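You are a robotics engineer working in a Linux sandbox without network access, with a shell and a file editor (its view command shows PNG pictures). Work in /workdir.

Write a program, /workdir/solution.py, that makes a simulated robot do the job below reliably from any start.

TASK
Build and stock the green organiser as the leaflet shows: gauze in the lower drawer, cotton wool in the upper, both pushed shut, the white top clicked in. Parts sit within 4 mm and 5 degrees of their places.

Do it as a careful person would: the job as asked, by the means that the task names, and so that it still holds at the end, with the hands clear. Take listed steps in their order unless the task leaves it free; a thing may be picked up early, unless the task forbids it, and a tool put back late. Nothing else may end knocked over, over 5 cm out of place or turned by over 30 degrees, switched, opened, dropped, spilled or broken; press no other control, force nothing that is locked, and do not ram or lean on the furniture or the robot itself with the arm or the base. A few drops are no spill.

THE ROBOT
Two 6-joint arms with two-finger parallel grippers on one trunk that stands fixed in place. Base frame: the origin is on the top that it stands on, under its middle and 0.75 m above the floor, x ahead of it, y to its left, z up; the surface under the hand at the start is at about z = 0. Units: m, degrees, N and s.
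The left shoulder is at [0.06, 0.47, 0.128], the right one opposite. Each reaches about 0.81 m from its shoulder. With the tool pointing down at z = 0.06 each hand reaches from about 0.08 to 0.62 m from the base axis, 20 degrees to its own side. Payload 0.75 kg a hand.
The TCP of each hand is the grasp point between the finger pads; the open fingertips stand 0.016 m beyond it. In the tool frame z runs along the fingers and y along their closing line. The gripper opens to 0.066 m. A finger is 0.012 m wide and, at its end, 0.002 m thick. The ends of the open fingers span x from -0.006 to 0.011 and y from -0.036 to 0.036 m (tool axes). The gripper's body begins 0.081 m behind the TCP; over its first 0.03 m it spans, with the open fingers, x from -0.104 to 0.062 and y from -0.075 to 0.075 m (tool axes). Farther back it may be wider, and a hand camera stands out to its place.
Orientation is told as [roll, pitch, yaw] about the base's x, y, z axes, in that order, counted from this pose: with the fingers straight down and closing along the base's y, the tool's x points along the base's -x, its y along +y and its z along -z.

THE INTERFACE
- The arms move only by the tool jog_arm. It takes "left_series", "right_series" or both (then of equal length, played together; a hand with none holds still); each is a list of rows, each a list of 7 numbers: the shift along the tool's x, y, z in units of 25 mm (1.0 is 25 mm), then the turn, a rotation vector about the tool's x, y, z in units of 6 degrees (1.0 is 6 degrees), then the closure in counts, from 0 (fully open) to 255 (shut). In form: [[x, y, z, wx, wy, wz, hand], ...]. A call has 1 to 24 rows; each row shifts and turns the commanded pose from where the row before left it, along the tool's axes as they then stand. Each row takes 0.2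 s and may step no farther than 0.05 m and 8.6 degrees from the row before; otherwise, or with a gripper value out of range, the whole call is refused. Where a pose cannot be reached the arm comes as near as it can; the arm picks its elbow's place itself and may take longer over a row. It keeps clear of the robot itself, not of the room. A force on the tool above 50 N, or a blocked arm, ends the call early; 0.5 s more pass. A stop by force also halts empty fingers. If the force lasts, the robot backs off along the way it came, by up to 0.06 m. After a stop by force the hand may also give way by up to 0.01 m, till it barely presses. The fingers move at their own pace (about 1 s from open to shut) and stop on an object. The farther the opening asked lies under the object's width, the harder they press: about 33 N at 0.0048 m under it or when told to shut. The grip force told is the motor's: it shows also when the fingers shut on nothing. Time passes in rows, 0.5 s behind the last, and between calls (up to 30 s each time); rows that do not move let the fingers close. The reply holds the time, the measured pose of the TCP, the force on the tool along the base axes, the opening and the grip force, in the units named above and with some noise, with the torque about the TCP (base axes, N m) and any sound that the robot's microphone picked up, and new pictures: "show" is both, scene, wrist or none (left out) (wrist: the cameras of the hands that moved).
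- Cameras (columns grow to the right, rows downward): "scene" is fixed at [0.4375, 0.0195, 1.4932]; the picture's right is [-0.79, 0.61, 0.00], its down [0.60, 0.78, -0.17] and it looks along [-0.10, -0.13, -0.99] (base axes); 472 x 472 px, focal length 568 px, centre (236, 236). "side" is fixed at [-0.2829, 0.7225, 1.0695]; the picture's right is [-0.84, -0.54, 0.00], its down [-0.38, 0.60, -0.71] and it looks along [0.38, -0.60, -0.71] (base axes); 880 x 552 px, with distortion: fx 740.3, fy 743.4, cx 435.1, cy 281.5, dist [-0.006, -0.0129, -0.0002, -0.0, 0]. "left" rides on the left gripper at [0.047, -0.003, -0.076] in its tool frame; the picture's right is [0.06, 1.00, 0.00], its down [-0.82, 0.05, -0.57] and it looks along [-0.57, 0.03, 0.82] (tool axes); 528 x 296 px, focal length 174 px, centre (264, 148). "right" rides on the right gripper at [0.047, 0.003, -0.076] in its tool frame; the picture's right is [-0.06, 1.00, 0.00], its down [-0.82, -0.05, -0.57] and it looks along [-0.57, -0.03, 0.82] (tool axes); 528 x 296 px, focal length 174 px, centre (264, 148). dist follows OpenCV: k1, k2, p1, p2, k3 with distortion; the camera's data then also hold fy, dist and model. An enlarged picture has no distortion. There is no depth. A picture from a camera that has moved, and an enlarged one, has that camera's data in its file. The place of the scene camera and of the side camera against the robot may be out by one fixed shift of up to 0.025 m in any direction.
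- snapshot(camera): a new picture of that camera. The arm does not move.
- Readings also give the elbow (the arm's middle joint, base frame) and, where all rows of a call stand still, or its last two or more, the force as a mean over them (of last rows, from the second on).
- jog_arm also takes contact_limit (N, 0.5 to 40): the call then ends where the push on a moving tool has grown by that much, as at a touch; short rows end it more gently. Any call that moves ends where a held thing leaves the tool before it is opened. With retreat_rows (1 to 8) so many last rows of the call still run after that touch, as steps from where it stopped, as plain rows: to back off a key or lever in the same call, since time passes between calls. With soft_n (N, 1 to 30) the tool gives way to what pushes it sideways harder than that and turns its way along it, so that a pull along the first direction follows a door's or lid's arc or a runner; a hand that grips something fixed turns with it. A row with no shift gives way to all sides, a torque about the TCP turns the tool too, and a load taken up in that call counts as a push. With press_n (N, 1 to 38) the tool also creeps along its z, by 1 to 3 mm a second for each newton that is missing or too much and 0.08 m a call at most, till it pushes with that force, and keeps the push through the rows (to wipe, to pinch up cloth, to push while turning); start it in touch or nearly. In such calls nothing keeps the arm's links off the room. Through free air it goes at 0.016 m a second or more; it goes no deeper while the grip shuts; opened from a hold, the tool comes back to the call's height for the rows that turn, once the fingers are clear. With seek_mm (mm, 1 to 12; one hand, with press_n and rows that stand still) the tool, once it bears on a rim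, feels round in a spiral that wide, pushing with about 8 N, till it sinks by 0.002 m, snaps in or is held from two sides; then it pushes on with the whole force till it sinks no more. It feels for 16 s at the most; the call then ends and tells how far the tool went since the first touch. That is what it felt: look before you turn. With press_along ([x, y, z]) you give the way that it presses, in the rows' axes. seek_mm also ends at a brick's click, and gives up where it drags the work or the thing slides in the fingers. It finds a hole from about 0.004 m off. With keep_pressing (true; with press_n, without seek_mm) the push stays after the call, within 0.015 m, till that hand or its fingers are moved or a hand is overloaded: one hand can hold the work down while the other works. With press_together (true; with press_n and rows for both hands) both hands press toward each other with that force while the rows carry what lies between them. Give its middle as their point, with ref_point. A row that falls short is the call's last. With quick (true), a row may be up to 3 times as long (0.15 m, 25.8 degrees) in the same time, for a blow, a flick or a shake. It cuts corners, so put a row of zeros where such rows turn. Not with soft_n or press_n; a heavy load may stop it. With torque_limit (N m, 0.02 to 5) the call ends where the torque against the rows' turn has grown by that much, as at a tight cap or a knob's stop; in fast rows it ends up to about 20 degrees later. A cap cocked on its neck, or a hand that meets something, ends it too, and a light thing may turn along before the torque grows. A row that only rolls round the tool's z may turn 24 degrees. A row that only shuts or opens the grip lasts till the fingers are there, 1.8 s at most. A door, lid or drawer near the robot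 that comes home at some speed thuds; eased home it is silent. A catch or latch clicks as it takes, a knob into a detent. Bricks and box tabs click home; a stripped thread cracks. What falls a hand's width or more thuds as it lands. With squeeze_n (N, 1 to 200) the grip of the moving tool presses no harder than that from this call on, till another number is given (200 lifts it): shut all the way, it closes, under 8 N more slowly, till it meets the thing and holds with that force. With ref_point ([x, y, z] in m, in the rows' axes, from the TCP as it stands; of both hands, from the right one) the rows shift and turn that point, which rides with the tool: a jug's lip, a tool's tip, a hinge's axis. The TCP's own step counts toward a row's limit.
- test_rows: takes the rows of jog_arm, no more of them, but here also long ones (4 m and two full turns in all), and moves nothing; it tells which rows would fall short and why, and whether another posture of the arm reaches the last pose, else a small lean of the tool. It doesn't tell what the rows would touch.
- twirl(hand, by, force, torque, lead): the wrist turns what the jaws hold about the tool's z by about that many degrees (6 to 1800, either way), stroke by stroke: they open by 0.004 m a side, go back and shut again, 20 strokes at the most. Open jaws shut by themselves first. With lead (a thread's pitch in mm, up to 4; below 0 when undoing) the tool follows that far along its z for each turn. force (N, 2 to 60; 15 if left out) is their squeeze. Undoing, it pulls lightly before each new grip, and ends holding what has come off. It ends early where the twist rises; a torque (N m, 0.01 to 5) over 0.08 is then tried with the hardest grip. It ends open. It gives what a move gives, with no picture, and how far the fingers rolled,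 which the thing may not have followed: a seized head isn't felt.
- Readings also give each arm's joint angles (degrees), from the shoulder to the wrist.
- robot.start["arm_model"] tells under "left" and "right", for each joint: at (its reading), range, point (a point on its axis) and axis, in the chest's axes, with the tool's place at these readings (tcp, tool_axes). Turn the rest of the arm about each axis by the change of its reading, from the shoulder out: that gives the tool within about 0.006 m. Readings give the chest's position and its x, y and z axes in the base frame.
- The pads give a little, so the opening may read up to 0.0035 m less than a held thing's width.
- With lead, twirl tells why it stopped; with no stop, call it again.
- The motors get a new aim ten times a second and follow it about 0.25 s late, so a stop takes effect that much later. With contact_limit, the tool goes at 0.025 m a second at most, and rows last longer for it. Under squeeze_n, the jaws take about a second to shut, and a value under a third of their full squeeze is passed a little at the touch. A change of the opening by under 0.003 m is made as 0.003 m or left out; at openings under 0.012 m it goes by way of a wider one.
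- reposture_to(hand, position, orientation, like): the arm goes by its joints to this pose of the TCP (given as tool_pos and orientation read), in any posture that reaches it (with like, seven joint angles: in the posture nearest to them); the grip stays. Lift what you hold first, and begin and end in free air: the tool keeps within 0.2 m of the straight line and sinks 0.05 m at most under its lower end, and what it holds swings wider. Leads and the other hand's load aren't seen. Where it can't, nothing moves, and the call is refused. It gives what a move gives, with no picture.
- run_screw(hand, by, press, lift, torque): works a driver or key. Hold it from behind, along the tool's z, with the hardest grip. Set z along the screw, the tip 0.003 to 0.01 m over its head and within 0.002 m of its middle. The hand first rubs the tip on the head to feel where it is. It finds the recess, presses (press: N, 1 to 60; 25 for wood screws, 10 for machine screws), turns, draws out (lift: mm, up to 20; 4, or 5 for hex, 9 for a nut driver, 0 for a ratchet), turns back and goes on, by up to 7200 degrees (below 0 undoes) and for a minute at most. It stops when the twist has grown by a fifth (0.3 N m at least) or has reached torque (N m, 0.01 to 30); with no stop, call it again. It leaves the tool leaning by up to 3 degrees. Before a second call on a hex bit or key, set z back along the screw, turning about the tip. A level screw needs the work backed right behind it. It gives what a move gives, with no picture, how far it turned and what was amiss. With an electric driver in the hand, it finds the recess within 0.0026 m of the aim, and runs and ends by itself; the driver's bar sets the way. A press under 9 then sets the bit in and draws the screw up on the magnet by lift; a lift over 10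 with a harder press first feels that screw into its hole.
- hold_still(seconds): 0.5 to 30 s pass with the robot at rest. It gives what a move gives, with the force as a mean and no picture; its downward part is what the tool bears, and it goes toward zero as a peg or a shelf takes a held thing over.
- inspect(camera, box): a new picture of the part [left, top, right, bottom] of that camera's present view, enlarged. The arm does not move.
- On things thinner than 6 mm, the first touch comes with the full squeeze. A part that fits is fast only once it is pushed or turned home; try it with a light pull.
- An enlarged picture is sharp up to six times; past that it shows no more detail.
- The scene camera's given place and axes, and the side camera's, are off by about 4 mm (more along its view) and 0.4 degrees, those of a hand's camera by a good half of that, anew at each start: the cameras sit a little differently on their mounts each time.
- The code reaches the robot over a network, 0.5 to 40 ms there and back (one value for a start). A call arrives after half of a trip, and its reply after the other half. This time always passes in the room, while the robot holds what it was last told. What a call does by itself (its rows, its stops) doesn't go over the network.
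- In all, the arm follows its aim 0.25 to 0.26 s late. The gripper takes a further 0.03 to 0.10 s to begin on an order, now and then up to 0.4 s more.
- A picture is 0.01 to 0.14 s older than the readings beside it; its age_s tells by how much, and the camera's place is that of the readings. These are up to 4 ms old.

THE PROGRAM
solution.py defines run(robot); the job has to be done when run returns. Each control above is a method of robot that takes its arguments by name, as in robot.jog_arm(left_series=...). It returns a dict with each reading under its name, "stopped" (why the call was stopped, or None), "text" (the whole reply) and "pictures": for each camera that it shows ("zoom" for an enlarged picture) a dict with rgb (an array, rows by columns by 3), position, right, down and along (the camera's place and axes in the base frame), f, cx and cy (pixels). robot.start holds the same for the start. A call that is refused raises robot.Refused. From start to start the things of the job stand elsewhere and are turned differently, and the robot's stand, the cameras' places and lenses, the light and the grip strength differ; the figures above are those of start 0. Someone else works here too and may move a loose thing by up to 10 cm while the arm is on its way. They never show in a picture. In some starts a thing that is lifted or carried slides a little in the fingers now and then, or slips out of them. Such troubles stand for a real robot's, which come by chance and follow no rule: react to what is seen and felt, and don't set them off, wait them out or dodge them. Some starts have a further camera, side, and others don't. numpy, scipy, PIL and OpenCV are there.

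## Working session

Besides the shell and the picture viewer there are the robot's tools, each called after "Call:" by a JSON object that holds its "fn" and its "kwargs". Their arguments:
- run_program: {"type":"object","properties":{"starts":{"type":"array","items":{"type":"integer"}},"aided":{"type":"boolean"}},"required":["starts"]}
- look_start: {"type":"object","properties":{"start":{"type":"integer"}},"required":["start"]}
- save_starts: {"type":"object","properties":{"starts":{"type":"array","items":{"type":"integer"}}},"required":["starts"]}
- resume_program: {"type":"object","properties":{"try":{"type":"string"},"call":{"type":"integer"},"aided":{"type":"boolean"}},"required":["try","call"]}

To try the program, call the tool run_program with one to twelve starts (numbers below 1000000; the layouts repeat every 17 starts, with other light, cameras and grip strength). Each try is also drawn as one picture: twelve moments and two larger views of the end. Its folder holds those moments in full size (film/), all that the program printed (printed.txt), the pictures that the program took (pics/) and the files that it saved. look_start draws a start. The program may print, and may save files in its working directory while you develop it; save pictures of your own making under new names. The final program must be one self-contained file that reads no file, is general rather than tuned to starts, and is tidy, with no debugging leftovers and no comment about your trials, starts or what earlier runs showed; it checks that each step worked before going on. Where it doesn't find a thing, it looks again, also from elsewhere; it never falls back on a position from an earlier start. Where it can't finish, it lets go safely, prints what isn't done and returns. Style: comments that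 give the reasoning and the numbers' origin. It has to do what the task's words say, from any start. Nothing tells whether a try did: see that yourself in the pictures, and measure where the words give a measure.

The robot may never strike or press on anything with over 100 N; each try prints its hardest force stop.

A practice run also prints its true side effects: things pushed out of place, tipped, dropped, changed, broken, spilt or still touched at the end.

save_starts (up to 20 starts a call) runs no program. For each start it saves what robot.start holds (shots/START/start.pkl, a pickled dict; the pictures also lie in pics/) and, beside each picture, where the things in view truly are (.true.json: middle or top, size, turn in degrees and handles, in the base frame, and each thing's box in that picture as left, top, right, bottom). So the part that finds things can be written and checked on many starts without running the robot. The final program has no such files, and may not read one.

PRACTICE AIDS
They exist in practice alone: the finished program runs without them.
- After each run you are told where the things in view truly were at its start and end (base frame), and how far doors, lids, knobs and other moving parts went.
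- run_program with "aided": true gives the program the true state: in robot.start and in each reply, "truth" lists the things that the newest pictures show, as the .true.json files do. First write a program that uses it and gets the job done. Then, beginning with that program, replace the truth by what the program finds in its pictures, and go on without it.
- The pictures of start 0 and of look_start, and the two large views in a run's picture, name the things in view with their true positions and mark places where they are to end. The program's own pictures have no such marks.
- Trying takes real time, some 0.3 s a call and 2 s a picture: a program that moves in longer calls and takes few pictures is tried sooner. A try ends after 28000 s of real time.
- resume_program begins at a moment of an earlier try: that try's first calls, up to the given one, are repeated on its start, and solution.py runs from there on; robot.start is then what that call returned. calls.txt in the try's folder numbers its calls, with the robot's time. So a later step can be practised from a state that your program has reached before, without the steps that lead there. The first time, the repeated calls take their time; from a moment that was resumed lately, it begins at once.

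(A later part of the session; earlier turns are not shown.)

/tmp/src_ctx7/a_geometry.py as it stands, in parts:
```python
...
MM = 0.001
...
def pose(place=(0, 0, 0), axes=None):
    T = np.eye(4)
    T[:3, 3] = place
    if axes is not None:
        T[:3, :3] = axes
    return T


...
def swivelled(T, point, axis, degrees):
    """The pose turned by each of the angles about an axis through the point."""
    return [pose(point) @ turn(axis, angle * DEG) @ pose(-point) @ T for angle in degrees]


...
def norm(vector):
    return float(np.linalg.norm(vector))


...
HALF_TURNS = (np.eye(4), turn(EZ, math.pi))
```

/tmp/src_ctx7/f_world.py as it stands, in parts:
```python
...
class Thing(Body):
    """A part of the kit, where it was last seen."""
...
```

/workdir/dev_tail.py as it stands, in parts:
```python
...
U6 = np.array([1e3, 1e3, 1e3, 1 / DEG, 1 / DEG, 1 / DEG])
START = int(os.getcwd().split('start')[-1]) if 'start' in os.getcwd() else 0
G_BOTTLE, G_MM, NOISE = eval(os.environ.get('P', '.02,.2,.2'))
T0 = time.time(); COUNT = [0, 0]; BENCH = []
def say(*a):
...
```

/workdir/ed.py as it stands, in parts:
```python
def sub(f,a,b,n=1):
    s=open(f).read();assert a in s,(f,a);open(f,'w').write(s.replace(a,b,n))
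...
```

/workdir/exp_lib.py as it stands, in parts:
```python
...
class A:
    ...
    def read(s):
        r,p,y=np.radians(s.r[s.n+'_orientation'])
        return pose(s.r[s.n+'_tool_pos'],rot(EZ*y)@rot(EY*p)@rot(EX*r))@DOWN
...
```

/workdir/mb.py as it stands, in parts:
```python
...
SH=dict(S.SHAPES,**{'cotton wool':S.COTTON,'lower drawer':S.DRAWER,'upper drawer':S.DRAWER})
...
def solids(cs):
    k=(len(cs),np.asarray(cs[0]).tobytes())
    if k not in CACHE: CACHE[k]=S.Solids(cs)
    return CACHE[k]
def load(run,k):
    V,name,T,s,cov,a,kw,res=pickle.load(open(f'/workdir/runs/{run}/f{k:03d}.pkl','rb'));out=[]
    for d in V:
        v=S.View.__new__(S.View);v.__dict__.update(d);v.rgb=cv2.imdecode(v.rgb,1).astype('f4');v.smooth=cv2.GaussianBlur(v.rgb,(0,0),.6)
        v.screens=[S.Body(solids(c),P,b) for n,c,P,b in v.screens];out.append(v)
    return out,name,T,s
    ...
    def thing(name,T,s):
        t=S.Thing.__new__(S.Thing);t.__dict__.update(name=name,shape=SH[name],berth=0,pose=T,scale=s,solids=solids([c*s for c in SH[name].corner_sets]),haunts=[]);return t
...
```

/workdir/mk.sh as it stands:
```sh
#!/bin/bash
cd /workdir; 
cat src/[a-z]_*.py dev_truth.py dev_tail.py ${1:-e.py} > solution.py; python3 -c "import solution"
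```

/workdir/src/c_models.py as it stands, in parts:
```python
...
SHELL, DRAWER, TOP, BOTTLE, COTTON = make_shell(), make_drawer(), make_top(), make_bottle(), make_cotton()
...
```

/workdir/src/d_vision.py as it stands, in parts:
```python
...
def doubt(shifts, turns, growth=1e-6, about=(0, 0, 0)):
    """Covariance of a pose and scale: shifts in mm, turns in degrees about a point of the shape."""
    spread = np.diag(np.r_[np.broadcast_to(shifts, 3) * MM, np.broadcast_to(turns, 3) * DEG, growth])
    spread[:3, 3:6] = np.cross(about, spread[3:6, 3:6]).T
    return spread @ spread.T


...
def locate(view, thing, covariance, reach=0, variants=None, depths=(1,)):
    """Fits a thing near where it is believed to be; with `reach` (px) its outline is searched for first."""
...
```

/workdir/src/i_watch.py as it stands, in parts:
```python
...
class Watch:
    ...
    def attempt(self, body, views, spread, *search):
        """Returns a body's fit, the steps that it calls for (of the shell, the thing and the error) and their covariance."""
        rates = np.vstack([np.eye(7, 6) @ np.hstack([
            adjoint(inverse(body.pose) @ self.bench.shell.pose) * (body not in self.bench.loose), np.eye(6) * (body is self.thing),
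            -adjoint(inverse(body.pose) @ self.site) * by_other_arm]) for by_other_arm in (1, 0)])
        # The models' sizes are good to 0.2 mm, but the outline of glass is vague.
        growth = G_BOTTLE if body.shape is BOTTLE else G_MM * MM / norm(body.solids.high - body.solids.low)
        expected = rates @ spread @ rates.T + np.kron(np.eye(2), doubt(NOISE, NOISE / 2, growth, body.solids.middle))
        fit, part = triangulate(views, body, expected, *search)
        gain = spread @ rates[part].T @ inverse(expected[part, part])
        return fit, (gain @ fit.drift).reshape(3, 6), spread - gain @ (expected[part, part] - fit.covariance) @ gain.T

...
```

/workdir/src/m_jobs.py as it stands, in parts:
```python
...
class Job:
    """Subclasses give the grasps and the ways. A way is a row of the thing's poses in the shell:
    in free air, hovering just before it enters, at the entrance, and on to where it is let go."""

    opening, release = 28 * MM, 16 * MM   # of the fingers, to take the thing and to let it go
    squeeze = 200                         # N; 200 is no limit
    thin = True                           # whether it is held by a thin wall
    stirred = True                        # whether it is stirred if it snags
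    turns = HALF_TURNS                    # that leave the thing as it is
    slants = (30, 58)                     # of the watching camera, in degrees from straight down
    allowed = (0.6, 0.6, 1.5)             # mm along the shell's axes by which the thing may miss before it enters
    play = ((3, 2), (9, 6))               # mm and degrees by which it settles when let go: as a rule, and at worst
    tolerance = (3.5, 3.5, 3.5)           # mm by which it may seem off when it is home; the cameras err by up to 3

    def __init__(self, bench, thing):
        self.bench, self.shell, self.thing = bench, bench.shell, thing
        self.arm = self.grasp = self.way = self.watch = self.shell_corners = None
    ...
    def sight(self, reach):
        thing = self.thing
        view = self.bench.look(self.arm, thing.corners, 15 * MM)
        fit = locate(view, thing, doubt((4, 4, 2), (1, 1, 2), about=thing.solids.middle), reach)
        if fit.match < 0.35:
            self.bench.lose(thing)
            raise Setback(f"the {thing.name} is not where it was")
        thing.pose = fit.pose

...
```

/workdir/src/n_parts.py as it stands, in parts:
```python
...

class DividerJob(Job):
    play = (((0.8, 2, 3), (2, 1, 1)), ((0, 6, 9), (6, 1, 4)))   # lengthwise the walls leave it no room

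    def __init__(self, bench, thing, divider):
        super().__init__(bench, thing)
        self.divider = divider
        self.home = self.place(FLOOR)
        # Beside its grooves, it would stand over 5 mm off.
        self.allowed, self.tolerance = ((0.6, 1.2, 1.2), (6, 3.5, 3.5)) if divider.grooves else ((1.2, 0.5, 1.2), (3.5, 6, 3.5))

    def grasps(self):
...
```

```bash
cd /workdir && cat an40.py; echo ------; cat an41.py; echo -----; cat ed.py; echo ----; cat src/d_vision.py
```

```text
from mb import *
for run in sys.argv[1:]:
    n=0
    for l in open(f'/workdir/runs/{run}/printed.txt').read().split('] take')[:-1]:
        for m in re.findall(r'\] fit (\d+) ([^:*]+)\*: match ([\d.]+) sup \d+ ev (-?\d+)',l.split('] plan')[-1])[:1]:
            k=int(m[0]);V,name,T,s=load(run,k);_,_,_,_,cov,a,kw,res=pickle.load(open(f'/workdir/runs/{run}/f{k:03d}.pkl','rb'))
            f=S.locate(V[0],S.Thing(name,SH[name],T,s),cov,*a,**kw);d=S.numbers(S.inverse(res)@f.pose)*S.U6
            if abs(d[:3]).max()>2.5: print(run,m,f'{f.match:.2f} {f.evidence:.0f}',(S.numbers(S.inverse(T)@res)*S.U6)[:3].round(),(f.drift[:3]*1e3).round())
------
from mb import *
run,k='024_start135',65
V,name,T,s=load(run,k);_,_,_,_,cov,a,kw,res=pickle.load(open(f'/workdir/runs/{run}/f{k:03d}.pkl','rb'));t=S.Thing(name,SH[name],T,s);v=V[0]
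true=pickle.load(open(f'/workdir/runs/{run}/f068.pkl','rb'))[-1]
for st in [T,*S.search_edges(v,t.shape,[T],s,30,(1,)),true,T@S.shift(0,.005)]:
    f=S.fit_edges([v],t,cov,S.drift_to(t,st));print((S.drift_to(t,st)[:6]*S.U6).round(1),(f.drift[:6]*S.U6).round(1),f'{f.match:.2f} {f.evidence:.0f}')
-----
def sub(f,a,b,n=1):
    s=open(f).read();assert a in s,(f,a);open(f,'w').write(s.replace(a,b,n))
def cut(f,a,b,new):
    s=open(f).read();i=s.index(a);k=s.index(b,i) if b else len(s);open(f,'w').write(s[:i]+new+s[k:])
import glob
A,B,C,D,E,F,G,H,I=(glob.glob(f'/workdir/src/{c}_*.py')[0] for c in 'abcdefghi');M='/workdir/src/m_jobs.py';T='/workdir/dev_tail.py'
K='/workdir/src/k_survey.py';N='/workdir/src/n_parts.py';Z='/workdir/src/z_main.py'
----


# --------------------------------------------------------------------------------------
# Pictures, and fitting a shape's edges to them
# --------------------------------------------------------------------------------------

class View:
    """A picture with its camera. `camera` is the pose of (right, down, along) in the frame
    in which things are to be measured; `screens` are the bodies that may hide things."""

    def __init__(self, picture, camera=None, screens=()):
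        self.rgb = np.asarray(picture["rgb"], np.float32)
        self.f = float(picture["f"])
        self.centre = np.array([picture["cx"], picture["cy"]], float) - 0.5   # to pixel indices
        self.size = np.array(self.rgb.shape[1::-1])
        self.camera = given_camera(picture) if camera is None else camera
        self.screens = list(screens)
        self.smooth = cv2.GaussianBlur(self.rgb, (0, 0), 0.6)

    def pixels(self, points):
        local = apply(inverse(self.camera), points)
        depth = local[..., 2:]
        return np.where(depth > 0.01, local[..., :2] / np.maximum(depth, 0.01) * self.f + self.centre, -1e4)

    def rays(self, pixels):
        flat = (np.asarray(pixels, float) - self.centre) / self.f
        return np.concatenate([flat, np.ones_like(flat[..., :1])], -1) @ self.camera[:3, :3].T

    def at_height(self, pixels, z):
        rays = self.rays(pixels)
        return self.camera[:3, 3] + rays * (z - self.camera[2, 3]) / rays[..., 2:]

    def shows(self, points, border=3):
        pixels = self.pixels(points)
        shown = ((pixels >= border) & (pixels < self.size - 1 - border)).all(-1)
        for body in self.screens:
            back = inverse(body.pose)
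            shown[shown] = ~body.solids.cut(apply(back, self.camera[:3, 3]), apply(back, points[shown]), body.berth)
        return shown

    def but(self, **changes):
        other = copy.copy(self)
        other.__dict__.update(changes)
        return other

    def shrunk(self, factor):
        rgb = cv2.resize(self.rgb, None, fx=1 / factor, fy=1 / factor, interpolation=cv2.INTER_AREA)
        return self.but(rgb=rgb, smooth=cv2.GaussianBlur(rgb, (0, 0), 0.6), size=np.array(rgb.shape[1::-1]),
                        f=self.f / factor, centre=(self.centre + 0.5) / factor - 0.5)

    def without(self, *bodies):
        return self.but(screens=[body for body in self.screens if body not in bodies])

    def edges(self, shape, T, scale):
        """The shape's edge points in view: their indices, pixels and normals in the picture."""
        index = shape.edges_seen(apply(inverse(T), self.camera[:3, 3]) / scale)
        index = index[self.shows(apply(T, shape.points[index] * scale))]
        points = apply(T, shape.points[index] * scale)
        pixels = self.pixels(points)
        tangents = self.pixels(points + MM * shape.along[index] @ T[:3, :3].T) - pixels
        return index, pixels, unit(tangents)[:, ::-1] * (1, -1)

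    def skin(self, shape, T, scale):
        """Each of the shape's colours that is in view, with the pixels at which it should show."""
        index = shape.skin_seen(apply(inverse(T), self.camera[:3, 3]) / scale)
        index = index[self.shows(apply(T, shape.skin[index] * scale))]
        pixels, colours = self.pixels(apply(T, shape.skin[index] * scale)), shape.colours[index]
        return [(name, pixels[colours == name]) for name in np.unique(colours) if name != "any"]


def given_camera(picture):
    u, _, vt = np.linalg.svd(np.array([picture["right"], picture["down"], picture["along"]], float).T)
    return pose(picture["position"], u @ vt)


def sample(image, pixels):
    """The image between its pixels, at an array of (column, row)."""
    flat = pixels.reshape(-1, 2).astype(np.float32)
    padded = np.resize(flat, (-(-len(flat) // 1000), 1000, 2))   # remap limits a map's sides
    values = cv2.remap(image, padded, None, cv2.INTER_LINEAR, borderMode=cv2.BORDER_REPLICATE)
    return values.reshape(-1, *image.shape[2:])[:len(flat)].reshape(*pixels.shape[:-1], *image.shape[2:])


def colour_maps(view):
    """How well each pixel fits each colour that the models name, from 0 to 1."""
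    def ramp(values, no, yes):
        return np.clip((values - no) / (yes - no), 0, 1)

    log = np.log(view.smooth + 5)
    light = log.mean(-1)
    tint = log - light[..., None]
    chroma = np.abs(tint).max(-1)
    cast = np.median(tint[chroma <= max(0.15, np.percentile(chroma, 20))], axis=0)   # most of the room is grey
    red, green, blue = np.moveaxis(tint - cast, -1, 0)
    green, warm, light = green - (red + blue) / 2, red - blue, light - np.percentile(light, 97)
    grey, blue = ramp(green, 0.14, 0.07) * ramp(abs(warm - 0.03), 0.3, 0.14), ramp(warm + green.clip(0), -0.2, -0.45)
    white = grey * ramp(light, -1.15, -0.75)
    return {"green": ramp(green, 0.08, 0.17), "knob": ramp(green, 0.06, 0.15), "white": white,
            "bright": grey * ramp(light, -0.45, -0.2), "black": ramp(light, -0.6, -1.0), "wood": ramp(warm, 0.15, 0.33),
            "brown": ramp(warm, 0.05, 0.2) * ramp(light, -0.6, -0.95),
            "label": np.maximum(white, blue) * ndimage.maximum_filter(ndimage.uniform_filter(blue, 4), 31)}


def edge_motion(view, shape, T, scale, index, pixels, normals):
    """The edge points' weights, and how each moves across its edge with the shape's shift, turn and growth."""
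    local = shape.points[index] * scale
    points = apply(T, local)
    eye_frame = apply(inverse(view.camera), points)
    pull = np.c_[normals, -(normals * eye_frame[:, :2]).sum(1) / eye_frame[:, 2]] * view.f / eye_frame[:, 2:]
    pull = pull @ view.camera[:3, :3].T @ T[:3, :3]
    # Points that crowd together in the picture tell no more than a few would.
    apart = np.linalg.norm(view.pixels(points + 3 * MM * shape.along[index] @ T[:3, :3].T) - pixels, axis=1)
    return shape.weight[index] * np.minimum(apart / 4, 1), np.c_[pull, np.cross(local, pull), (local * pull).sum(1)]


def edge_offers(view, shape, T, scale, reach):
    """Across each visible edge point of the shape, the picture's strongest edges within `reach` px:
    their offsets (px) and merits (0 to 1), followed by what edge_motion gives."""
    index, pixels, normals = view.edges(shape, T, scale)
    if len(index) < 3:
        return None
    offsets = np.arange(-reach - 1, reach + 1.01, 0.5)
    lengthwise = normals[:, None, None, ::-1] * (-1, 1) * np.array([-2, -1, 0, 1, 2])[:, None]
    spots = pixels[:, None, None] + normals[:, None, None] * offsets[:, None, None] + lengthwise
    profile = sample(view.smooth, spots).mean(2)
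    slope = profile[:, 2:] - profile[:, :-2]
    shade = slope.mean(-1)
    strength = np.sqrt(shade ** 2 + 2 * ((slope - shade[..., None]) ** 2).sum(-1))
    before, here, after = strength[:, :-2], strength[:, 1:-1], strength[:, 2:]
    place = offsets[2:-2] + 0.25 * (after - before) / np.maximum(2 * here - before - after, 1e-6)
    contrast = here / (profile[:, 2:-2].mean(-1) + 20)
    merit = np.where((here >= before) & (here > after), contrast ** 2 / (contrast ** 2 + 0.03 ** 2), 0)
    merit *= np.sqrt(here / (here.max(1, keepdims=True) + 1e-6))

    points = apply(T, shape.points[index] * scale)
    lighter = ((view.pixels(points + MM * shape.lighter[index] @ T[:3, :3].T) - pixels) * normals).sum(1)
    merit *= np.where(shade[:, 1:-1] * np.sign(lighter)[:, None] < -0.7 * here, 0.35, 1)
    best = np.argsort(-merit, axis=1)[:, :4]
    return (np.take_along_axis(place, best, 1), np.take_along_axis(merit, best, 1),
            *edge_motion(view, shape, T, scale, index, pixels, normals))


def doubt(shifts, turns, growth=1e-6, about=(0, 0, 0)):
    """Covariance of a pose and scale: shifts in mm, turns in degrees about a point of the shape."""
    spread = np.diag(np.r_[np.broadcast_to(shifts, 3) * MM, np.broadcast_to(turns, 3) * DEG, growth])
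    spread[:3, 3:6] = np.cross(about, spread[3:6, 3:6]).T
    return spread @ spread.T


CHANCE = 0.3             # the share of a shape's edges that a wrong pose finds in a busy picture


@dataclass
class Fit:
    pose: np.ndarray
    scale: float
    match: float = 0.0            # share of the expected edges that a picture shows; of several, the worst
    support: float = 0.0          # weighted number of edge points found, likewise
    covariance: np.ndarray = None
    evidence: float = -np.inf     # support beyond what chance gives, less a price for straying from the belief
    drift: np.ndarray = None      # shift, turn and growth from the belief, for one view after another

    @property
    def is_sound(self):
        return self.match > 0.42 and self.support > 12


def drift_to(thing, T):
    return np.r_[numbers(inverse(thing.pose) @ T), 0]


def fit_edges(views, thing, covariance, drift, reach=6, seeds=24):
    """Refines a thing's drift, believed to be none with that covariance, till its edges meet the pictures'.

    Thin walls give double edges and so false minima; several seeds are annealed side by side.
    """
    fit = failure = Fit(thing.pose, thing.scale, covariance=covariance, drift=0 * drift)
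    random = np.random.default_rng(0)
    # Neighbouring points err alike, so their pull is reckoned as that of points 1.5 px in doubt.
    stiffness = inverse(covariance) * 1.5 ** 2
    for span, count in ((reach, seeds), (max(3, reach / 2), seeds // 2 + 1), (2, 1)):
        offers = [edge_offers(view, thing.shape, thing.pose @ small(d), thing.scale * (1 + d[6]), span)
                  for view, d in zip(views, drift.reshape(-1, 7))]
        if None in offers:
            return failure
        places, merits, weights, motions = zip(*offers)
        place, merit, weight, motion = *map(np.concatenate, (places, merits, weights)), block_diag(*motions)
        seed_spread = inverse((motion.T * weight) @ motion / weight.sum() * 16 / span ** 2 + stiffness / 2)
        steps = random.standard_normal((count, len(drift))) @ np.linalg.cholesky((seed_spread + seed_spread.T) / 2).T
        steps[0] = 0
        for blur in np.geomspace(span / 2.5, 0.6, 8):
            miss = place - (steps @ motion.T)[..., None]
            share = merit * np.exp(-0.5 * np.minimum((miss / blur) ** 2, 60))
            met = share.max(-1)
            share *= (weight / (share.sum(-1) + 0.15))[..., None]
            normal = (motion.T * share.sum(-1)[:, None]) @ motion + stiffness
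            pull = (share * miss).sum(-1) @ motion - (drift + steps) @ stiffness
            steps += np.linalg.solve(normal, pull[..., None])[..., 0]
        evidence = (met - CHANCE) @ weight - 0.3 * np.einsum("si,ij,sj->s", drift + steps, stiffness, drift + steps)
        best = np.argmax(evidence)
        drift = np.ravel([[*numbers(small(d) @ small(step)), d[6] + step[6]] for d, step in zip(drift.reshape(-1, 7), steps[best].reshape(-1, 7))])
        supports = block_diag(*weights) @ met[best]
        fit = Fit(thing.pose @ small(drift), thing.scale * (1 + drift[6]), min(supports / list(map(sum, weights))), min(supports),
                  inverse(normal[best]) * 1.5 ** 2, evidence[best], drift)
    return fit


def edge_maps(view, blur):
    """How near each pixel lies to an edge of each of eight directions, less the clutter there."""
    log = np.log(view.smooth + 20)   # makes edges equally strong in dim and in bright light
    dx, dy = (cv2.Sobel(log, cv2.CV_32F, *order, scale=1 / 8) for order in ((1, 0), (0, 1)))
    xx, yy, xy = ((a * b).mean(-1) for a, b in ((dx, dx), (dy, dy), (dx, dy)))
    angle = 0.5 * np.arctan2(2 * xy, xx - yy)
    merit = (xx + yy) / (xx + yy + 0.04 ** 2)
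    maps = np.dstack([cv2.GaussianBlur(merit * np.cos(angle - k * math.pi / 8) ** 16, (0, 0), blur) for k in range(8)])
    return (maps - 0.7 * maps.mean(-1, keepdims=True)) * max(blur, 1)


def direction_of(normals):
    return np.round(np.arctan2(normals[..., 1], normals[..., 0]) * 8 / math.pi).astype(int) % 8


def search_edges(view, shape, variants, scale, reach, depths, keep=4):
    """Poses that are worth refining: the outline of each variant of the pose, at several
    relative distances, is slid over the picture by up to `reach` px."""
    pad = reach + 60
    maps = np.pad(edge_maps(view, 1.6), ((pad, pad), (pad, pad), (0, 0)))
    steps = np.arange(-reach, reach + 1, 2)
    slides = ((steps[:, None] * maps.shape[1] + steps) * 8).ravel()
    typical = variants[len(variants) // 2]
    index = view.edges(shape, typical, scale)[0]
    index = index[shape.weight[index] > 0.5]
    if len(index) < 8:
        return []
    index = index[np.linspace(0, len(index) - 1, min(len(index), 400)).astype(int)]
    middle, eye = apply(typical, shape.points[index].mean(0) * scale), view.camera[:3, 3]
    found = []
    for variant, depth in itertools.product(variants, depths):
        T = pose((middle - eye) * (depth - 1)) @ variant
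        points = apply(T, shape.points[index] * scale)
        pixels = view.pixels(points)
        tangents = view.pixels(points + MM * shape.along[index] @ T[:3, :3].T) - pixels
        columns, rows = (np.clip(pixels.round(), -59, view.size + 58).astype(int) + pad).T
        cells = (rows * maps.shape[1] + columns) * 8 + direction_of(tangents[:, ::-1] * (1, -1))
        score = maps.ravel()[slides[:, None] + cells].mean(1).reshape(len(steps), -1)
        score *= 1 - 0.15 * np.add.outer(steps ** 2, steps ** 2) / reach ** 2   # along a straight edge, all slides do alike
        peaks = np.argwhere((score == ndimage.maximum_filter(score, 3)) & (score >= 0.85 * score.max()))
        found += [(score[r, c], T, np.array([steps[c], steps[r]])) for r, c in peaks]
    chosen = []
    for _, T, slide in sorted(found, key=lambda item: -item[0]):
        if len(chosen) < keep and all(norm(slide - other) > 4 for _, other in chosen):
            chosen.append((T, slide))
    poses = []
    for T, slide in chosen:
        old, new = unit(view.rays([view.pixels(middle), view.pixels(middle) + slide]))
        poses.append(pose(eye, rot(np.cross(old, new))) @ pose(-eye) @ T)
    return poses


def locate(view, thing, covariance, reach=0, variants=None, depths=(1,)):
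    """Fits a thing near where it is believed to be; with `reach` (px) its outline is searched for first."""
    view = view.without(thing)
    stray = thing.shape.roughness * view.f / norm(thing.centre - view.camera[:3, 3])
    if stray > 1:
        view, reach = view.shrunk(stray), round(reach / stray)
    starts = [thing.pose]
    if reach:
        starts += search_edges(view, thing.shape, variants or [thing.pose], thing.scale, reach, depths)
    best = max((fit_edges([view], thing, covariance, drift_to(thing, start)) for start in starts), key=lambda fit: fit.evidence)
    return fit_edges([view], thing, covariance, best.drift, 4)


def triangulate(views, thing, covariance, *search):
    """Fits a thing to each of two views and to both at once. Returns the best fit and the part of the drift that it tells."""
    halves, both = (slice(7), slice(7, 14)), [view.without(thing) for view in views]
    singles = [locate(view, thing, covariance[half, half], *search) for view, half in zip(views, halves)]
    joint = [fit_edges(both, thing, covariance, np.concatenate([fit.drift for fit in singles]), 4)]
    if joint[0].match < 0.65:
        # One view alone is easily wrong about the distance.
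        for (view, half, fit), farther in itertools.product(zip(views, halves, singles), (-0.04, -0.02, 0, 0.02, 0.04)):
            drift = drift_to(thing, pose(farther * (thing.centre - view.camera[:3, 3])) @ fit.pose)
            joint.append(fit_edges(both, thing, covariance, covariance[:, half] @ np.linalg.solve(covariance[half, half], drift), seeds=12))
    return max([*zip(singles, halves), *zip(joint, itertools.repeat(slice(14)))], key=lambda item: (item[0].is_sound, item[0].evidence))
```

```bash
cd /workdir && cp -r src /tmp/src_ctx8 && cat > /tmp/p1.py <<'EOF'
from ed import *
sub(I,"""        growth = G_BOTTLE if body.shape is BOTTLE else G_MM * MM / norm(body.solids.high - body.solids.low)
        expected = rates @ spread @ rates.T + np.kron(np.eye(2), doubt(NOISE, NOISE / 2, growth, body.solids.middle))""",
"""        growth = 0.02 if body.shape is BOTTLE else 0.2 * MM / norm(body.solids.high - body.solids.low)
        expected = rates @ spread @ rates.T + np.kron(np.eye(2), doubt(0.2, 0.1, growth, body.solids.middle))""")
sub(T,"G_BOTTLE, G_MM, NOISE = eval(os.environ.get('P', '.02,.2,.2'))\n","")
EOF
PYTHONPATH=. python3 /tmp/p1.py && ./mk.sh && cat > an42.py <<'EOF'
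from mb import *
# sight fits of dividers with different priors; reference = second sight (closer, before grasp)
out=[]
for run in sys.argv[1:]:
    for l in open(f'/workdir/runs/{run}/printed.txt').read().split('] take')[:-1]:
        seg=l.split('] plan')[-1]
        ms=re.findall(r'\] fit (\d+) ([^:*]+)(\*?): match ([\d.]+) sup \d+ ev (-?\d+)',seg)
        if len(ms)<2 or 'divider' not in ms[-1][1]: continue
        row=[]
        for m in ms[-2:]:
            k=int(m[0])
            try: V,name,T,s=load(run,k)
            except Exception as e: break
            t=S.Thing(name,SH[name],T,s)
            for lean in (1,3):
                f=S.locate(V[0],t,S.doubt((4,4,2),(lean,1,2),about=t.solids.middle),30 if m[2] else 0)
                row.append(f'{f.match:.2f} {f.evidence:4.0f} {(f.drift[:4]*S.U6[:4]).round(1)}')
        print(run[4:],ms[-2][0],ms[-1][1][:8],' | '.join(row[:2]),flush=True)
EOF
cat par.sh; ./par.sh an42.py $(ls runs | grep '^02[34]') 2>&1 | tail -70
```

```text
#!/bin/bash
# par.sh script args... : runs halves in parallel
s=$1; shift; a=("$@"); h=$(( (${#a[@]}+1)/2 ))
export OMP_NUM_THREADS=1 OPENBLAS_NUM_THREADS=1
timeout -s INT ${T:-550} python3 $s "${a[@]:0:$h}" > /tmp/o1 2>&1 &
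timeout -s INT ${T:-550} python3 $s "${a[@]:$h}" > /tmp/o2 2>&1; wait; cat /tmp/o1 /tmp/o2 | cut -c1-${W:-220}
start102 038 tall lon 0.79  102 [-0.8  1.6  0.1  1.3] | 0.79  103 [-0.8  1.6  0.1  1.3]
start102 061 low long 0.91  129 [-0.3  0.8  0.5 -0. ] | 0.91  129 [-0.3  0.8  0.5 -0. ]
start102 088 left sho 0.75   44 [ 0.5 -0.7 -0.3 -0.5] | 0.75   45 [ 0.5 -0.7 -0.3 -0.5]
start102 141 right sh 0.83   54 [ 0.  -0.5 -0.1 -0.5] | 0.83   54 [ 0.  -0.5 -0.1 -0.5]
start102 162 tall sho 0.74   45 [-0.2  0.5 -0.5 -0.3] | 0.74   45 [-0.1  0.5  0.1 -0.2]
start104 038 tall lon 0.82  156 [0.5 0.9 0.4 1.2] | 0.82  157 [0.5 0.9 0.4 1.3]
start104 064 low long 0.78  143 [-0.  -0.   1.7 -1.1] | 0.78  144 [-0.  -0.   1.7 -1.1]
start104 089 left sho 0.82   53 [ 0.6  0.1  1.1 -0.3] | 0.82   53 [ 0.6  0.   1.1 -0.3]
start104 111 right sh 0.91   51 [ 0.5 -1.7  1.  -0.5] | 0.91   51 [ 0.6 -1.8  1.  -0.6]
start104 131 tall sho 0.40   12 [ 1.3 -4.7 -0.6 -1.6] | 0.42   16 [ 1.3 -4.9 -0.7 -1.9]
start104 158 tall sho 0.87   50 [-2.4 -2.1 -0.7  0.5] | 0.87   50 [-2.4 -2.1 -0.8  0.5]
start109 038 tall lon 0.66   81 [-0.1  0.3 -0.7  0.4] | 0.66   81 [-0.1  0.3 -0.6  0.4]
start109 090 low long 0.51   60 [ 0.5  4.5 -0.6 -0.7] | 0.51   61 [ 0.5  4.4 -0.6 -0.7]
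start109 117 left sho 0.46   15 [ 0.1  4.9 -0.4 -0.4] | 0.46   15 [ 0.1  4.9 -0.4 -0.4]
start109 141 right sh 0.55   20 [-2.9  4.7 -0.2 -0.4] | 0.56   22 [ 0.4  4.7 -0.1 -0.4]
start109 166 tall sho 0.48   19 [-3.6  4.  -0.6  0.9] | 0.49   19 [-5.1  4.  -0.3  0.9]
start109 191 tall sho 0.75   32 [-0.8  0.6 -0.5  0.5] | 0.74   27 [ 3.9 -1.6 -0.2 -1.6]
start118 038 tall lon 0.76   96 [ 1.5 -0.3 -1.2 -0.3] | 0.76   96 [ 1.5 -0.3 -1.2 -0.3]
start118 066 low long 0.77  132 [ 0.9  1.2  0.2 -0.1] | 0.77  132 [ 1.   1.2  0.2 -0.1]
start118 088 left sho 0.50   11 [ 3.5  0.8 -2.1  0.1] | 0.50   11 [ 3.5  0.8 -2.1  0.2]
start118 108 right sh 0.73   37 [ 1.2  1.2 -1.5 -0. ] | 0.73   37 [ 1.2  1.2 -1.5 -0. ]
start118 128 tall sho 0.77   55 [ 1.9  1.4 -1.3  0.1] | 0.77   56 [ 1.9  1.5 -1.3  0.1]
start103 038 tall lon 0.82  154 [ 0.   0.8 -0.1  1.4] | 0.82  155 [ 0.   0.8 -0.1  1.4]
start103 088 low long 0.88  166 [-0.1 -0.2  0.8 -0.3] | 0.88  167 [-0.1 -0.2  0.8 -0.3]
start103 114 left sho 0.80   53 [-0.8  0.1 -1.2 -0.4] | 0.81   54 [-0.8  0.1 -1.1 -0.4]
start103 134 right sh 0.90   51 [-0.3  0.3 -0.3 -0.1] | 0.90   51 [-0.3  0.3 -0.2 -0.2]
start103 157 tall sho 0.90   69 [ 0.5  0.2  0.1 -0.2] | 0.90   69 [ 0.4  0.2  0.2 -0.2]
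start107 038 tall lon 0.84  160 [-0.2 -0.1 -0.4  1.6] | 0.84  161 [-0.2 -0.  -0.4  1.6]
start107 114 tall lon 0.70  110 [-2.2 -3.9 -4.8  1.6] | 0.70  112 [-2.3 -3.9 -3.8  1.6]
start107 171 low long 0.90  162 [-1.2 -1.2  0.1 -0.2] | 0.90  163 [-1.2 -1.2  0.1 -0.2]
start107 194 left sho 0.86   35 [-1.  -0.3 -0.7 -0.3] | 0.86   35 [-1.  -0.4 -0.8 -0.4]
start107 217 right sh 0.89   67 [-0.8 -1.4 -0.8 -0.4] | 0.90   45 [-0.8 -1.4 -0.8 -0.4]
start107 242 tall sho 0.91   69 [-0.1 -1.9 -0.6 -0.5] | 0.91   69 [-0.1 -1.9 -0.6 -0.5]
start110 038 tall lon 0.68   98 [ 1.4 -0.1 -0.5 -0.7] | 0.68   98 [ 1.3 -0.1 -0.6 -0.8]
start110 070 low long 0.81  148 [ 0.4 -0.5 -0.2  0.3] | 0.81  148 [ 0.4 -0.5 -0.2  0.3]
start110 097 left sho 0.91   41 [ 1.1  0.6 -0.1  0.3] | 0.91   41 [ 1.   0.6 -0.1  0.3]
start110 122 left sho 0.88   34 [-0.4  0.2  1.1  0.2] | 0.89   34 [-0.4  0.5  1.1  0.5]
start110 145 right sh 0.90   41 [ 0.6  0.4 -0.2  0.2] | 0.90   41 [ 0.5  0.4 -0.2  0.3]
start110 172 tall sho 0.73   62 [-3.9  0.3  1.6 -0.6] | 0.73   62 [-3.9  0.3  1.4 -0.7]
start111 038 tall lon 0.87   76 [0.2 0.8 1.  0.5] | 0.87  115 [0.2 1.1 0.9 0.8]
start111 061 low long 0.84  156 [ 0.3 -0.2  0.6 -0.4] | 0.84  156 [ 0.3 -0.3  0.6 -0.4]
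start111 086 left sho 0.91   50 [-0.5 -0.7 -1.6 -0.6] | 0.91   51 [-0.5 -0.7 -1.6 -0.7]
start111 108 right sh 0.84   49 [-0.5 -0.3 -0.4 -0.9] | 0.84   50 [-0.5 -0.3 -0.4 -0.9]
start111 130 tall sho 0.75   66 [-0.2 -2.  -0.9 -1. ] | 0.75   67 [-0.2 -2.  -0.9 -1. ]
start117 038 tall lon 0.82  142 [ 0.2  0.4 -1.2  0.1] | 0.82  142 [ 0.2  0.4 -1.2  0.1]
start117 064 low long 0.83  137 [ 1.3 -2.1 -3.1  0.3] | 0.83  137 [ 1.3 -2.1 -3.1  0.3]
start117 091 left sho 0.68   46 [-1.6 -1.4 -2.1  1.5] | 0.68   48 [-1.7 -1.4 -2.   1.5]
start117 112 right sh 0.78   34 [ 1.4 -1.4 -1.6  1.6] | 0.80   37 [ 1.4 -1.3 -1.6  1.8]
start117 135 right sh 0.74   22 [-3.   6.7 -0.3 -0.1] | 0.79   26 [ 2.1  6.5 -0.7 -0.3]
start117 163 tall sho 0.60   44 [-0.3 -1.3 -3.3  1.4] | 0.60   46 [-0.3 -1.2 -3.4  1.4]
start135 038 tall lon 0.73   86 [ 0.3 -0.4 -2.  -0.2] | 0.73   86 [ 0.3 -0.4 -2.  -0.2]
start135 067 low long 0.60   36 [-3.5 -2.2  3.2  0.1] | 0.60   38 [-5.4 -2.8  0.5 -0.7]
start135 089 left sho 0.55   23 [ 1.   5.  -0.3  1.2] | 0.55   24 [ 1.   5.  -0.2  1.3]
start135 111 right sh 0.43   10 [-1.5  4.7  0.6  1.1] | 0.43   10 [-1.5  4.7  0.7  1.2]
start135 131 tall sho 0.79   56 [-1.1  5.1 -1.8 -0.2] | 0.79   56 [-1.1  5.1 -1.9 -0.2]
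```

```bash
cd /workdir && cat sf.py && grep -n "fit 06[5-9]\|fit 089\|fit 090\|fit 11[12]\|fit 13[12]\|] take\|] plan" runs/024_start135/printed.txt | head -24 | cut -c1-220; python3 sf.py 024_start135 65 89 111 131
```

```text
"""show fits: sf.py run k1 k2 ... (env S scale, RAW=1 adds plain picture, COLS)"""
exec(open('dev.py').read())
SH=dict(shell=SHELL,rack=RACK,drawer=DRAWER,drawer2=DRAWER,gauze=GAUZE,cotton=COTTON,bottle=BOTTLE,top=TOP,**{d.name:d.shape for d in DIVIDERS})
SH.update({'cotton wool':COTTON,'lower drawer':DRAWER,'upper drawer':DRAWER,"dividers' board":RACK,'leaflet':LEAFLET,'workplace':WORKPLACE})
if __name__=='__main__':
    ims=[];S=float(os.environ.get('S',1.5))
    for k in map(int,sys.argv[2:]):
        V,name,T,s,cov,a,kw,res=loadfit(sys.argv[1],k)
        for v in V:
            if os.environ.get('RAW'): ims.append(draw(v,[],S,.55))
            ims.append(draw(v,[(SH[name],res,s)]+[(SH[name],T,s)]*bool(os.environ.get('PRIOR')),S,.55));cv2.putText(ims[-1],str(k),(4,16),0,.6,(0,255,255))
    tile(ims,int(os.environ.get('COLS',2)),'v/a.png')
68:[ 268s c89] plan DividerJob tall long divider right cost [2.65] at [-38.81   0.28  70.9 ] z [ 0.    0.07 -1.  ] x [1. 0. 0.] end [44.3 18.9  2.2] 2.5s
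71:[ 283s c102] take ('width', 0.0021, 32.8) 15.5s
105:[ 356s c144] plan DividerJob low long divider right cost [0.8] at [ 0.83  0.   45.86] z [ 0.21  0.   -0.98] x [0.98 0.   0.21] end [ 44.3 -23.    2.2] 2.4s
106:[ 379s c151] fit 065 low long divider*: match 0.57 sup 140 ev 53 d [14.48  7.2  -0.41  1.74  0.11 -0.06] sd [0.34 0.17 1.19 0.23 0.57 0.1 ] 0.2s
107:[ 381s c154] fit 066 low long divider: match 0.46 sup 89 ev 31 d [ 1.05  0.27  1.34  0.66  0.35 -0.03] sd [0.4  0.44 0.79 0.52 0.59 0.12] 0.0s
110:[ 393s c161] plan DividerJob low long divider right cost [3.42] at [-54.14   0.    46.12] z [-0.41  0.   -0.91] x [ 0.91  0.   -0.41] end [ 44.3 -23.    2.2] 2.8s
111:[ 405s c167] fit 067 low long divider*: match 0.73 sup 126 ev 62 d [-13.51  -4.08   0.53  -2.05  -0.56   0.11] sd [0.82 0.18 0.95 0.22 0.64 0.14] 0.2s
112:[ 406s c169] fit 068 low long divider: match 0.73 sup 158 ev 92 d [-1.66  0.3  -2.03 -0.41 -0.91 -0.03] sd [0.65 0.14 0.78 0.19 0.51 0.13] 0.0s
113:[ 412s c175] take ('width', 0.0018, 33.0) 18.6s
115:[ 449s c185] fit 069 shell: match 0.78 sup 607 ev 373 d [-0.22  0.4   1.28  0.06  0.12 -0.11] sd [0.1  0.22 0.2  0.1  0.07 0.08] 0.2s
142:[ 478s c216] plan DividerJob left short divider right cost [0.57] at [ 0.    0.   41.78] z [ 0.  0. -1.] x [1. 0. 0.] end [ 19.95 -48.91   2.2 ] 0.9s
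143:[ 504s c225] fit 089 left short divider*: match 0.53 sup 53 ev 20 d [-3.65  4.95  0.17  1.13  0.08 -0.5 ] sd [0.44 0.14 1.46 0.21 0.72 0.2 ] 0.1s
144:[ 506s c228] fit 090 left short divider: match 0.52 sup 57 ev 24 d [ 0.1  -0.17  0.52  0.24 -0.02 -0.02] sd [0.42 0.13 1.02 0.2  0.74 0.17] 0.0s
145:[ 510s c231] take ('width', 0.0018, 33.1) 32.2s
174:[ 567s c265] plan DividerJob right short divider right cost [1.54] at [ 1.63  0.   42.12] z [ 0.41  0.   -0.91] x [0.91 0.   0.41] end [ 68.65 -48.91   2.2 ] 1.7s
175:[ 576s c270] fit 111 right short divider*: match 0.42 sup 39 ev 9 d [-3.35  4.69  0.9   1.08  0.09  0.1 ] sd [0.45 0.14 1.43 0.22 0.77 0.23] 0.1s
176:[ 579s c273] fit 112 right short divider: match 0.44 sup 40 ev 12 d [-0.   -0.02 -0.28 -0.31  0.04 -0.56] sd [0.74 0.16 1.08 0.23 0.98 0.26] 0.0s
177:[ 584s c278] take ('width', 0.0018, 32.9) 17.2s
204:[ 626s c310] plan DividerJob tall short divider right cost [1.99] at [ 2.    0.   64.92] z [ 0.5   0.   -0.87] x [0.87 0.   0.5 ] end [44.3  46.86  2.2 ] 1.8s
205:[ 637s c315] fit 131 tall short divider*: match 0.79 sup 93 ev 56 d [-1.11  5.07 -1.84 -0.17 -0.03 -0.18] sd [0.5  0.14 1.07 0.13 0.47 0.16] 0.1s
206:[ 639s c318] fit 132 tall short divider: match 0.92 sup 96 ev 64 d [-0.51 -0.01 -0.36  0.2   0.07 -0.01] sd [1.09 0.15 0.86 0.14 0.98 0.16] 0.0s
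207:[ 643s c321] take ('width', 0.0018, 33.4) 16.7s
231:[ 693s c351] plan DrawerJob lower drawer left cost [0.47] at [-46.75 -22.83  36.52] z [ 0.  0. -1.] x [-0. -1.  0.] end [ -74.35 -100.7     2.2 ] 1.6s
233:[ 700s c353] plan SetAside gauze left cost [5.21] at [ -0.   -42.25  23.25] z [ 0.    0.5  -0.87] x [-0.    0.87  0.5 ] end [  66.35 -237.69    0.53] 2.0s
```

View /workdir/v/a.png

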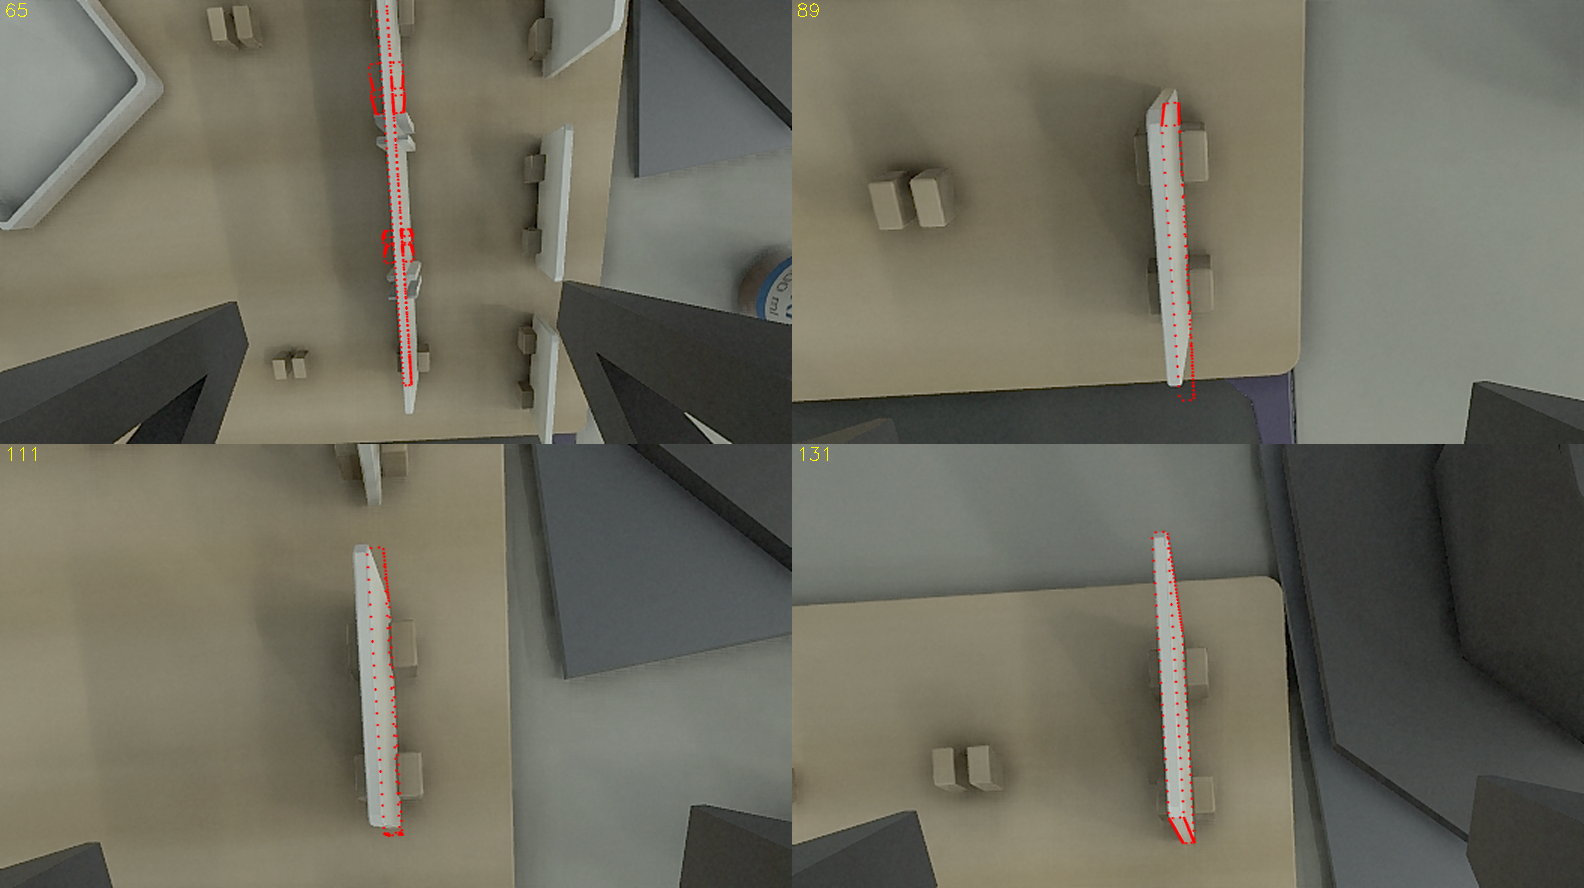

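```bash
cd /workdir && grep -n "def swivelled" -A6 src/*.py | cut -c1-200; grep -n "def yawed" -A4 src/*.py | cut -c1-200; cat > an42.py <<'EOF'
from mb import *
# sight fits of dividers with different priors
for run in sys.argv[1:]:
    for l in open(f'/workdir/runs/{run}/printed.txt').read().split('] plan')[1:]:
        seg=l.split('] take')[0]
        ms=re.findall(r'\] fit (\d+) ([^:*]+)(\*?): match ([\d.]+) sup \d+ ev (-?\d+)',seg)
        if len(ms)<2 or 'divider' not in ms[0][1]: continue
        row=[];m=ms[0];k=int(m[0])
        V,name,T,s=load(run,k)
        t=S.Thing(name,SH[name],T,s);fs=[]
        cov=S.doubt((4,4,2),(3,1,2),about=t.solids.middle)
        fs.append(S.locate(V[0],t,S.doubt((4,4,2),(1,1,2),about=t.solids.middle),30))
        var=S.swivelled(T,t.centre,T[:3,0],range(-6,7,2))
        fs.append(S.locate(V[0],t,cov,30,var))
        fs.append(max((S.locate(V[0],t,cov,30,[v]) for v in S.swivelled(T,t.centre,T[:3,0],(-4,0,4))),key=lambda f:f.evidence))
        if min(f.match for f in fs)<.72 or max(f.evidence for f in fs)>fs[0].evidence+5:
            print(run[4:],k,name[:8],' | '.join(f'{f.match:.2f} {f.evidence:4.0f} {(f.drift[:4]*S.U6[:4]).round(1)}' for f in fs),flush=True)
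EOF
./par.sh an42.py $(ls runs | grep '^02[34]') 2>&1 | tail -70
```

```text
src/a_geometry.py:54:def swivelled(T, point, axis, degrees):
src/a_geometry.py-55-    """The pose turned by each of the angles about an axis through the point."""
src/a_geometry.py-56-    return [pose(point) @ turn(axis, angle * DEG) @ pose(-point) @ T for angle in degrees]
src/a_geometry.py-57-
src/a_geometry.py-58-
src/a_geometry.py-59-def apply(T, points):
src/a_geometry.py-60-    return np.asarray(points, float) @ T[:3, :3].T + T[:3, 3]
src/f_world.py:38:    def yawed(self, limit, step):
src/f_world.py-39-        return swivelled(self.pose, self.centre, EZ, range(-limit, limit + 1, step))
src/f_world.py-40-
src/f_world.py-41-    def at(self, x=0.0, y=0.0, z=0.0):
src/f_world.py-42-        """A shift given in the model's mm."""
start104 131 tall sho 0.40   12 [ 1.3 -4.7 -0.6 -1.6] | 0.75   75 [-0.1 -1.3  0.4  3.2] | 0.75   75 [-0.2 -1.3  0.4  3.2]
start109 38 tall lon 0.66   81 [-0.1  0.3 -0.7  0.4] | 0.66   81 [-0.   0.3 -0.6  0.4] | 0.66   81 [-0.1  0.3 -0.6  0.4]
start109 90 low long 0.51   60 [ 0.5  4.5 -0.6 -0.7] | 0.66  103 [ 0.6  4.  -0.4 -4.4] | 0.66  103 [ 0.6  4.  -0.4 -4.4]
start109 117 left sho 0.46   15 [ 0.1  4.9 -0.4 -0.4] | 0.59   27 [-1.   4.6 -1.2 -4.3] | 0.59   27 [-1.   4.6 -1.2 -4.3]
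start109 141 right sh 0.55   20 [-2.9  4.7 -0.2 -0.4] | 0.61   26 [-0.6  4.4 -1.9 -4.4] | 0.62   26 [-0.6  4.4 -1.9 -4.4]
start109 166 tall sho 0.48   19 [-3.6  4.  -0.6  0.9] | 0.63   36 [-0.1  3.7 -2.5 -1.6] | 0.63   35 [-0.1  3.7 -2.6 -1.6]
start109 191 tall sho 0.75   32 [-0.8  0.6 -0.5  0.5] | 0.74   27 [ 3.9 -1.6 -0.2 -1.6] | 0.85   41 [-5.5  0.6 -1.4  0.5]
start118 88 left sho 0.50   11 [ 3.5  0.8 -2.1  0.1] | 0.66   36 [ 0.2  1.  -1.5 -2.9] | 0.66   36 [ 0.1  1.  -1.6 -2.9]
start107 114 tall lon 0.70  110 [-2.2 -3.9 -4.8  1.6] | 0.70  112 [-2.3 -3.9 -3.8  1.6] | 0.70  112 [-2.3 -3.9 -3.8  1.6]
start110 38 tall lon 0.68   98 [ 1.4 -0.1 -0.5 -0.7] | 0.68   98 [ 1.3 -0.1 -0.6 -0.8] | 0.68   98 [ 1.3 -0.1 -0.6 -0.8]
start110 122 left sho 0.88   34 [-0.4  0.2  1.1  0.2] | 0.87   52 [ 4.5 -0.1  1.5 -0.3] | 0.97   53 [ 2.9 -0.1 -0.2 -0.3]
start111 38 tall lon 0.87   76 [0.2 0.8 1.  0.5] | 0.87  115 [0.2 1.1 0.9 0.8] | 0.87  115 [0.2 1.1 0.9 0.8]
start117 64 low long 0.83  137 [ 1.3 -2.1 -3.1  0.3] | 0.86  146 [ 1.3 -1.  -3.2  1.6] | 0.86  147 [ 1.3 -1.  -3.2  1.6]
start117 91 left sho 0.68   46 [-1.6 -1.4 -2.1  1.5] | 0.68   48 [-1.7 -1.4 -1.9  1.5] | 0.69   49 [-1.5 -1.4 -2.7  1.5]
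start117 135 right sh 0.74   22 [-3.   6.7 -0.3 -0.1] | 0.79   26 [ 2.1  6.5 -0.7 -0.3] | 0.78   39 [-3.   5.  -0.3 -2.3]
start117 163 tall sho 0.60   44 [-0.3 -1.3 -3.3  1.4] | 0.61   46 [-0.3 -1.2 -3.3  1.4] | 0.60   46 [-0.3 -1.2 -3.4  1.4]
start135 65 low long 0.48   48 [ 0.   2.9 -0.7  0.5] | 0.77  130 [ 0.1  2.5 -1.1 -3.7] | 0.77  130 [ 0.1  2.5 -1.1 -3.7]
start135 67 low long 0.60   36 [-3.5 -2.2  3.2  0.1] | 0.66   58 [-3.7 -0.8  3.   1.7] | 0.63   54 [-0.6 -0.8  1.3  1.7]
start135 89 left sho 0.55   23 [ 1.   5.  -0.3  1.2] | 0.64   32 [-1.2  4.6 -2.3 -2.9] | 0.64   32 [-1.2  4.6 -2.3 -2.9]
start135 111 right sh 0.43   10 [-1.5  4.7  0.6  1.1] | 0.64   31 [-1.6  4.4 -2.2 -3.3] | 0.64   31 [-1.6  4.4 -2.2 -3.3]
```

```bash
cd /workdir && cat > /tmp/p1.py <<'EOF'
from ed import *
sub(M,"""        fit = locate(view, thing, doubt((4, 4, 2), (1, 1, 2), about=thing.solids.middle), reach)
""","""        leaning = swivelled(thing.pose, thing.centre, thing.pose[:3, 0], range(-2 * self.lean, 2 * self.lean + 1, 2))
        fit = locate(view, thing, doubt((4, 4, 2), (self.lean, 1, 2), about=thing.solids.middle), reach, leaning)
""")
sub(M,"""    turns = HALF_TURNS                    # that leave""","""    lean = 1                              # degrees by which it may stand askew before it is taken
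    turns = HALF_TURNS                    # that leave""")
sub(N,"""class DividerJob(Job):
""","""class DividerJob(Job):
    lean = 3                              # it sits loosely between the pegs
""")
EOF
PYTHONPATH=. python3 /tmp/p1.py && ./mk.sh && cat fk.py | head -40 && ./par.sh fk.py 15 3 2>&1 | tail -40
```

```text
"""fk.py layout,job ... : one line per job"""
import sys;sys.path.insert(0,'/workdir')
from fake import *
log=[]
S.say=lambda *a: log.append(' '.join(map(str,a[1:]))[:75]) if a[0] in('plan','reach_for') else None
S.print=lambda *a: log.append(' '.join(map(str,a)))
for a in sys.argv[1:]:
    n,_,j=a.partition(',');n=int(n);os.environ.pop('J',0)
    if j: os.environ['J']=j
    S.START=n;t=time.time();f=Fake(n);log.clear()
    try: main(f);r='ok'
    except Exception as e: r=("FAIL",repr(e)[:100],[(x.name,x.lineno) for x in S.traceback.extract_tb(e.__traceback__)[-4:]])
    print(a,r,'robot',round(f.r['time']),'cpu',round(time.time()-t),[l for l in log if os.environ.get('ALL') or ':' in l or 'SetAside' in l],flush=True)
15 ok robot 560 cpu 62 ['SetAside gauze left cost [8.8] at [ -3.28 -30.85  24.64] z [ 0.2  -0.17 -0.', 'SetAside gauze left cost [8.8] at [ -3.28 -30.85  24.64] z [ 0.2  -0.17 -0.']
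3 ok robot 523 cpu 69 []
```

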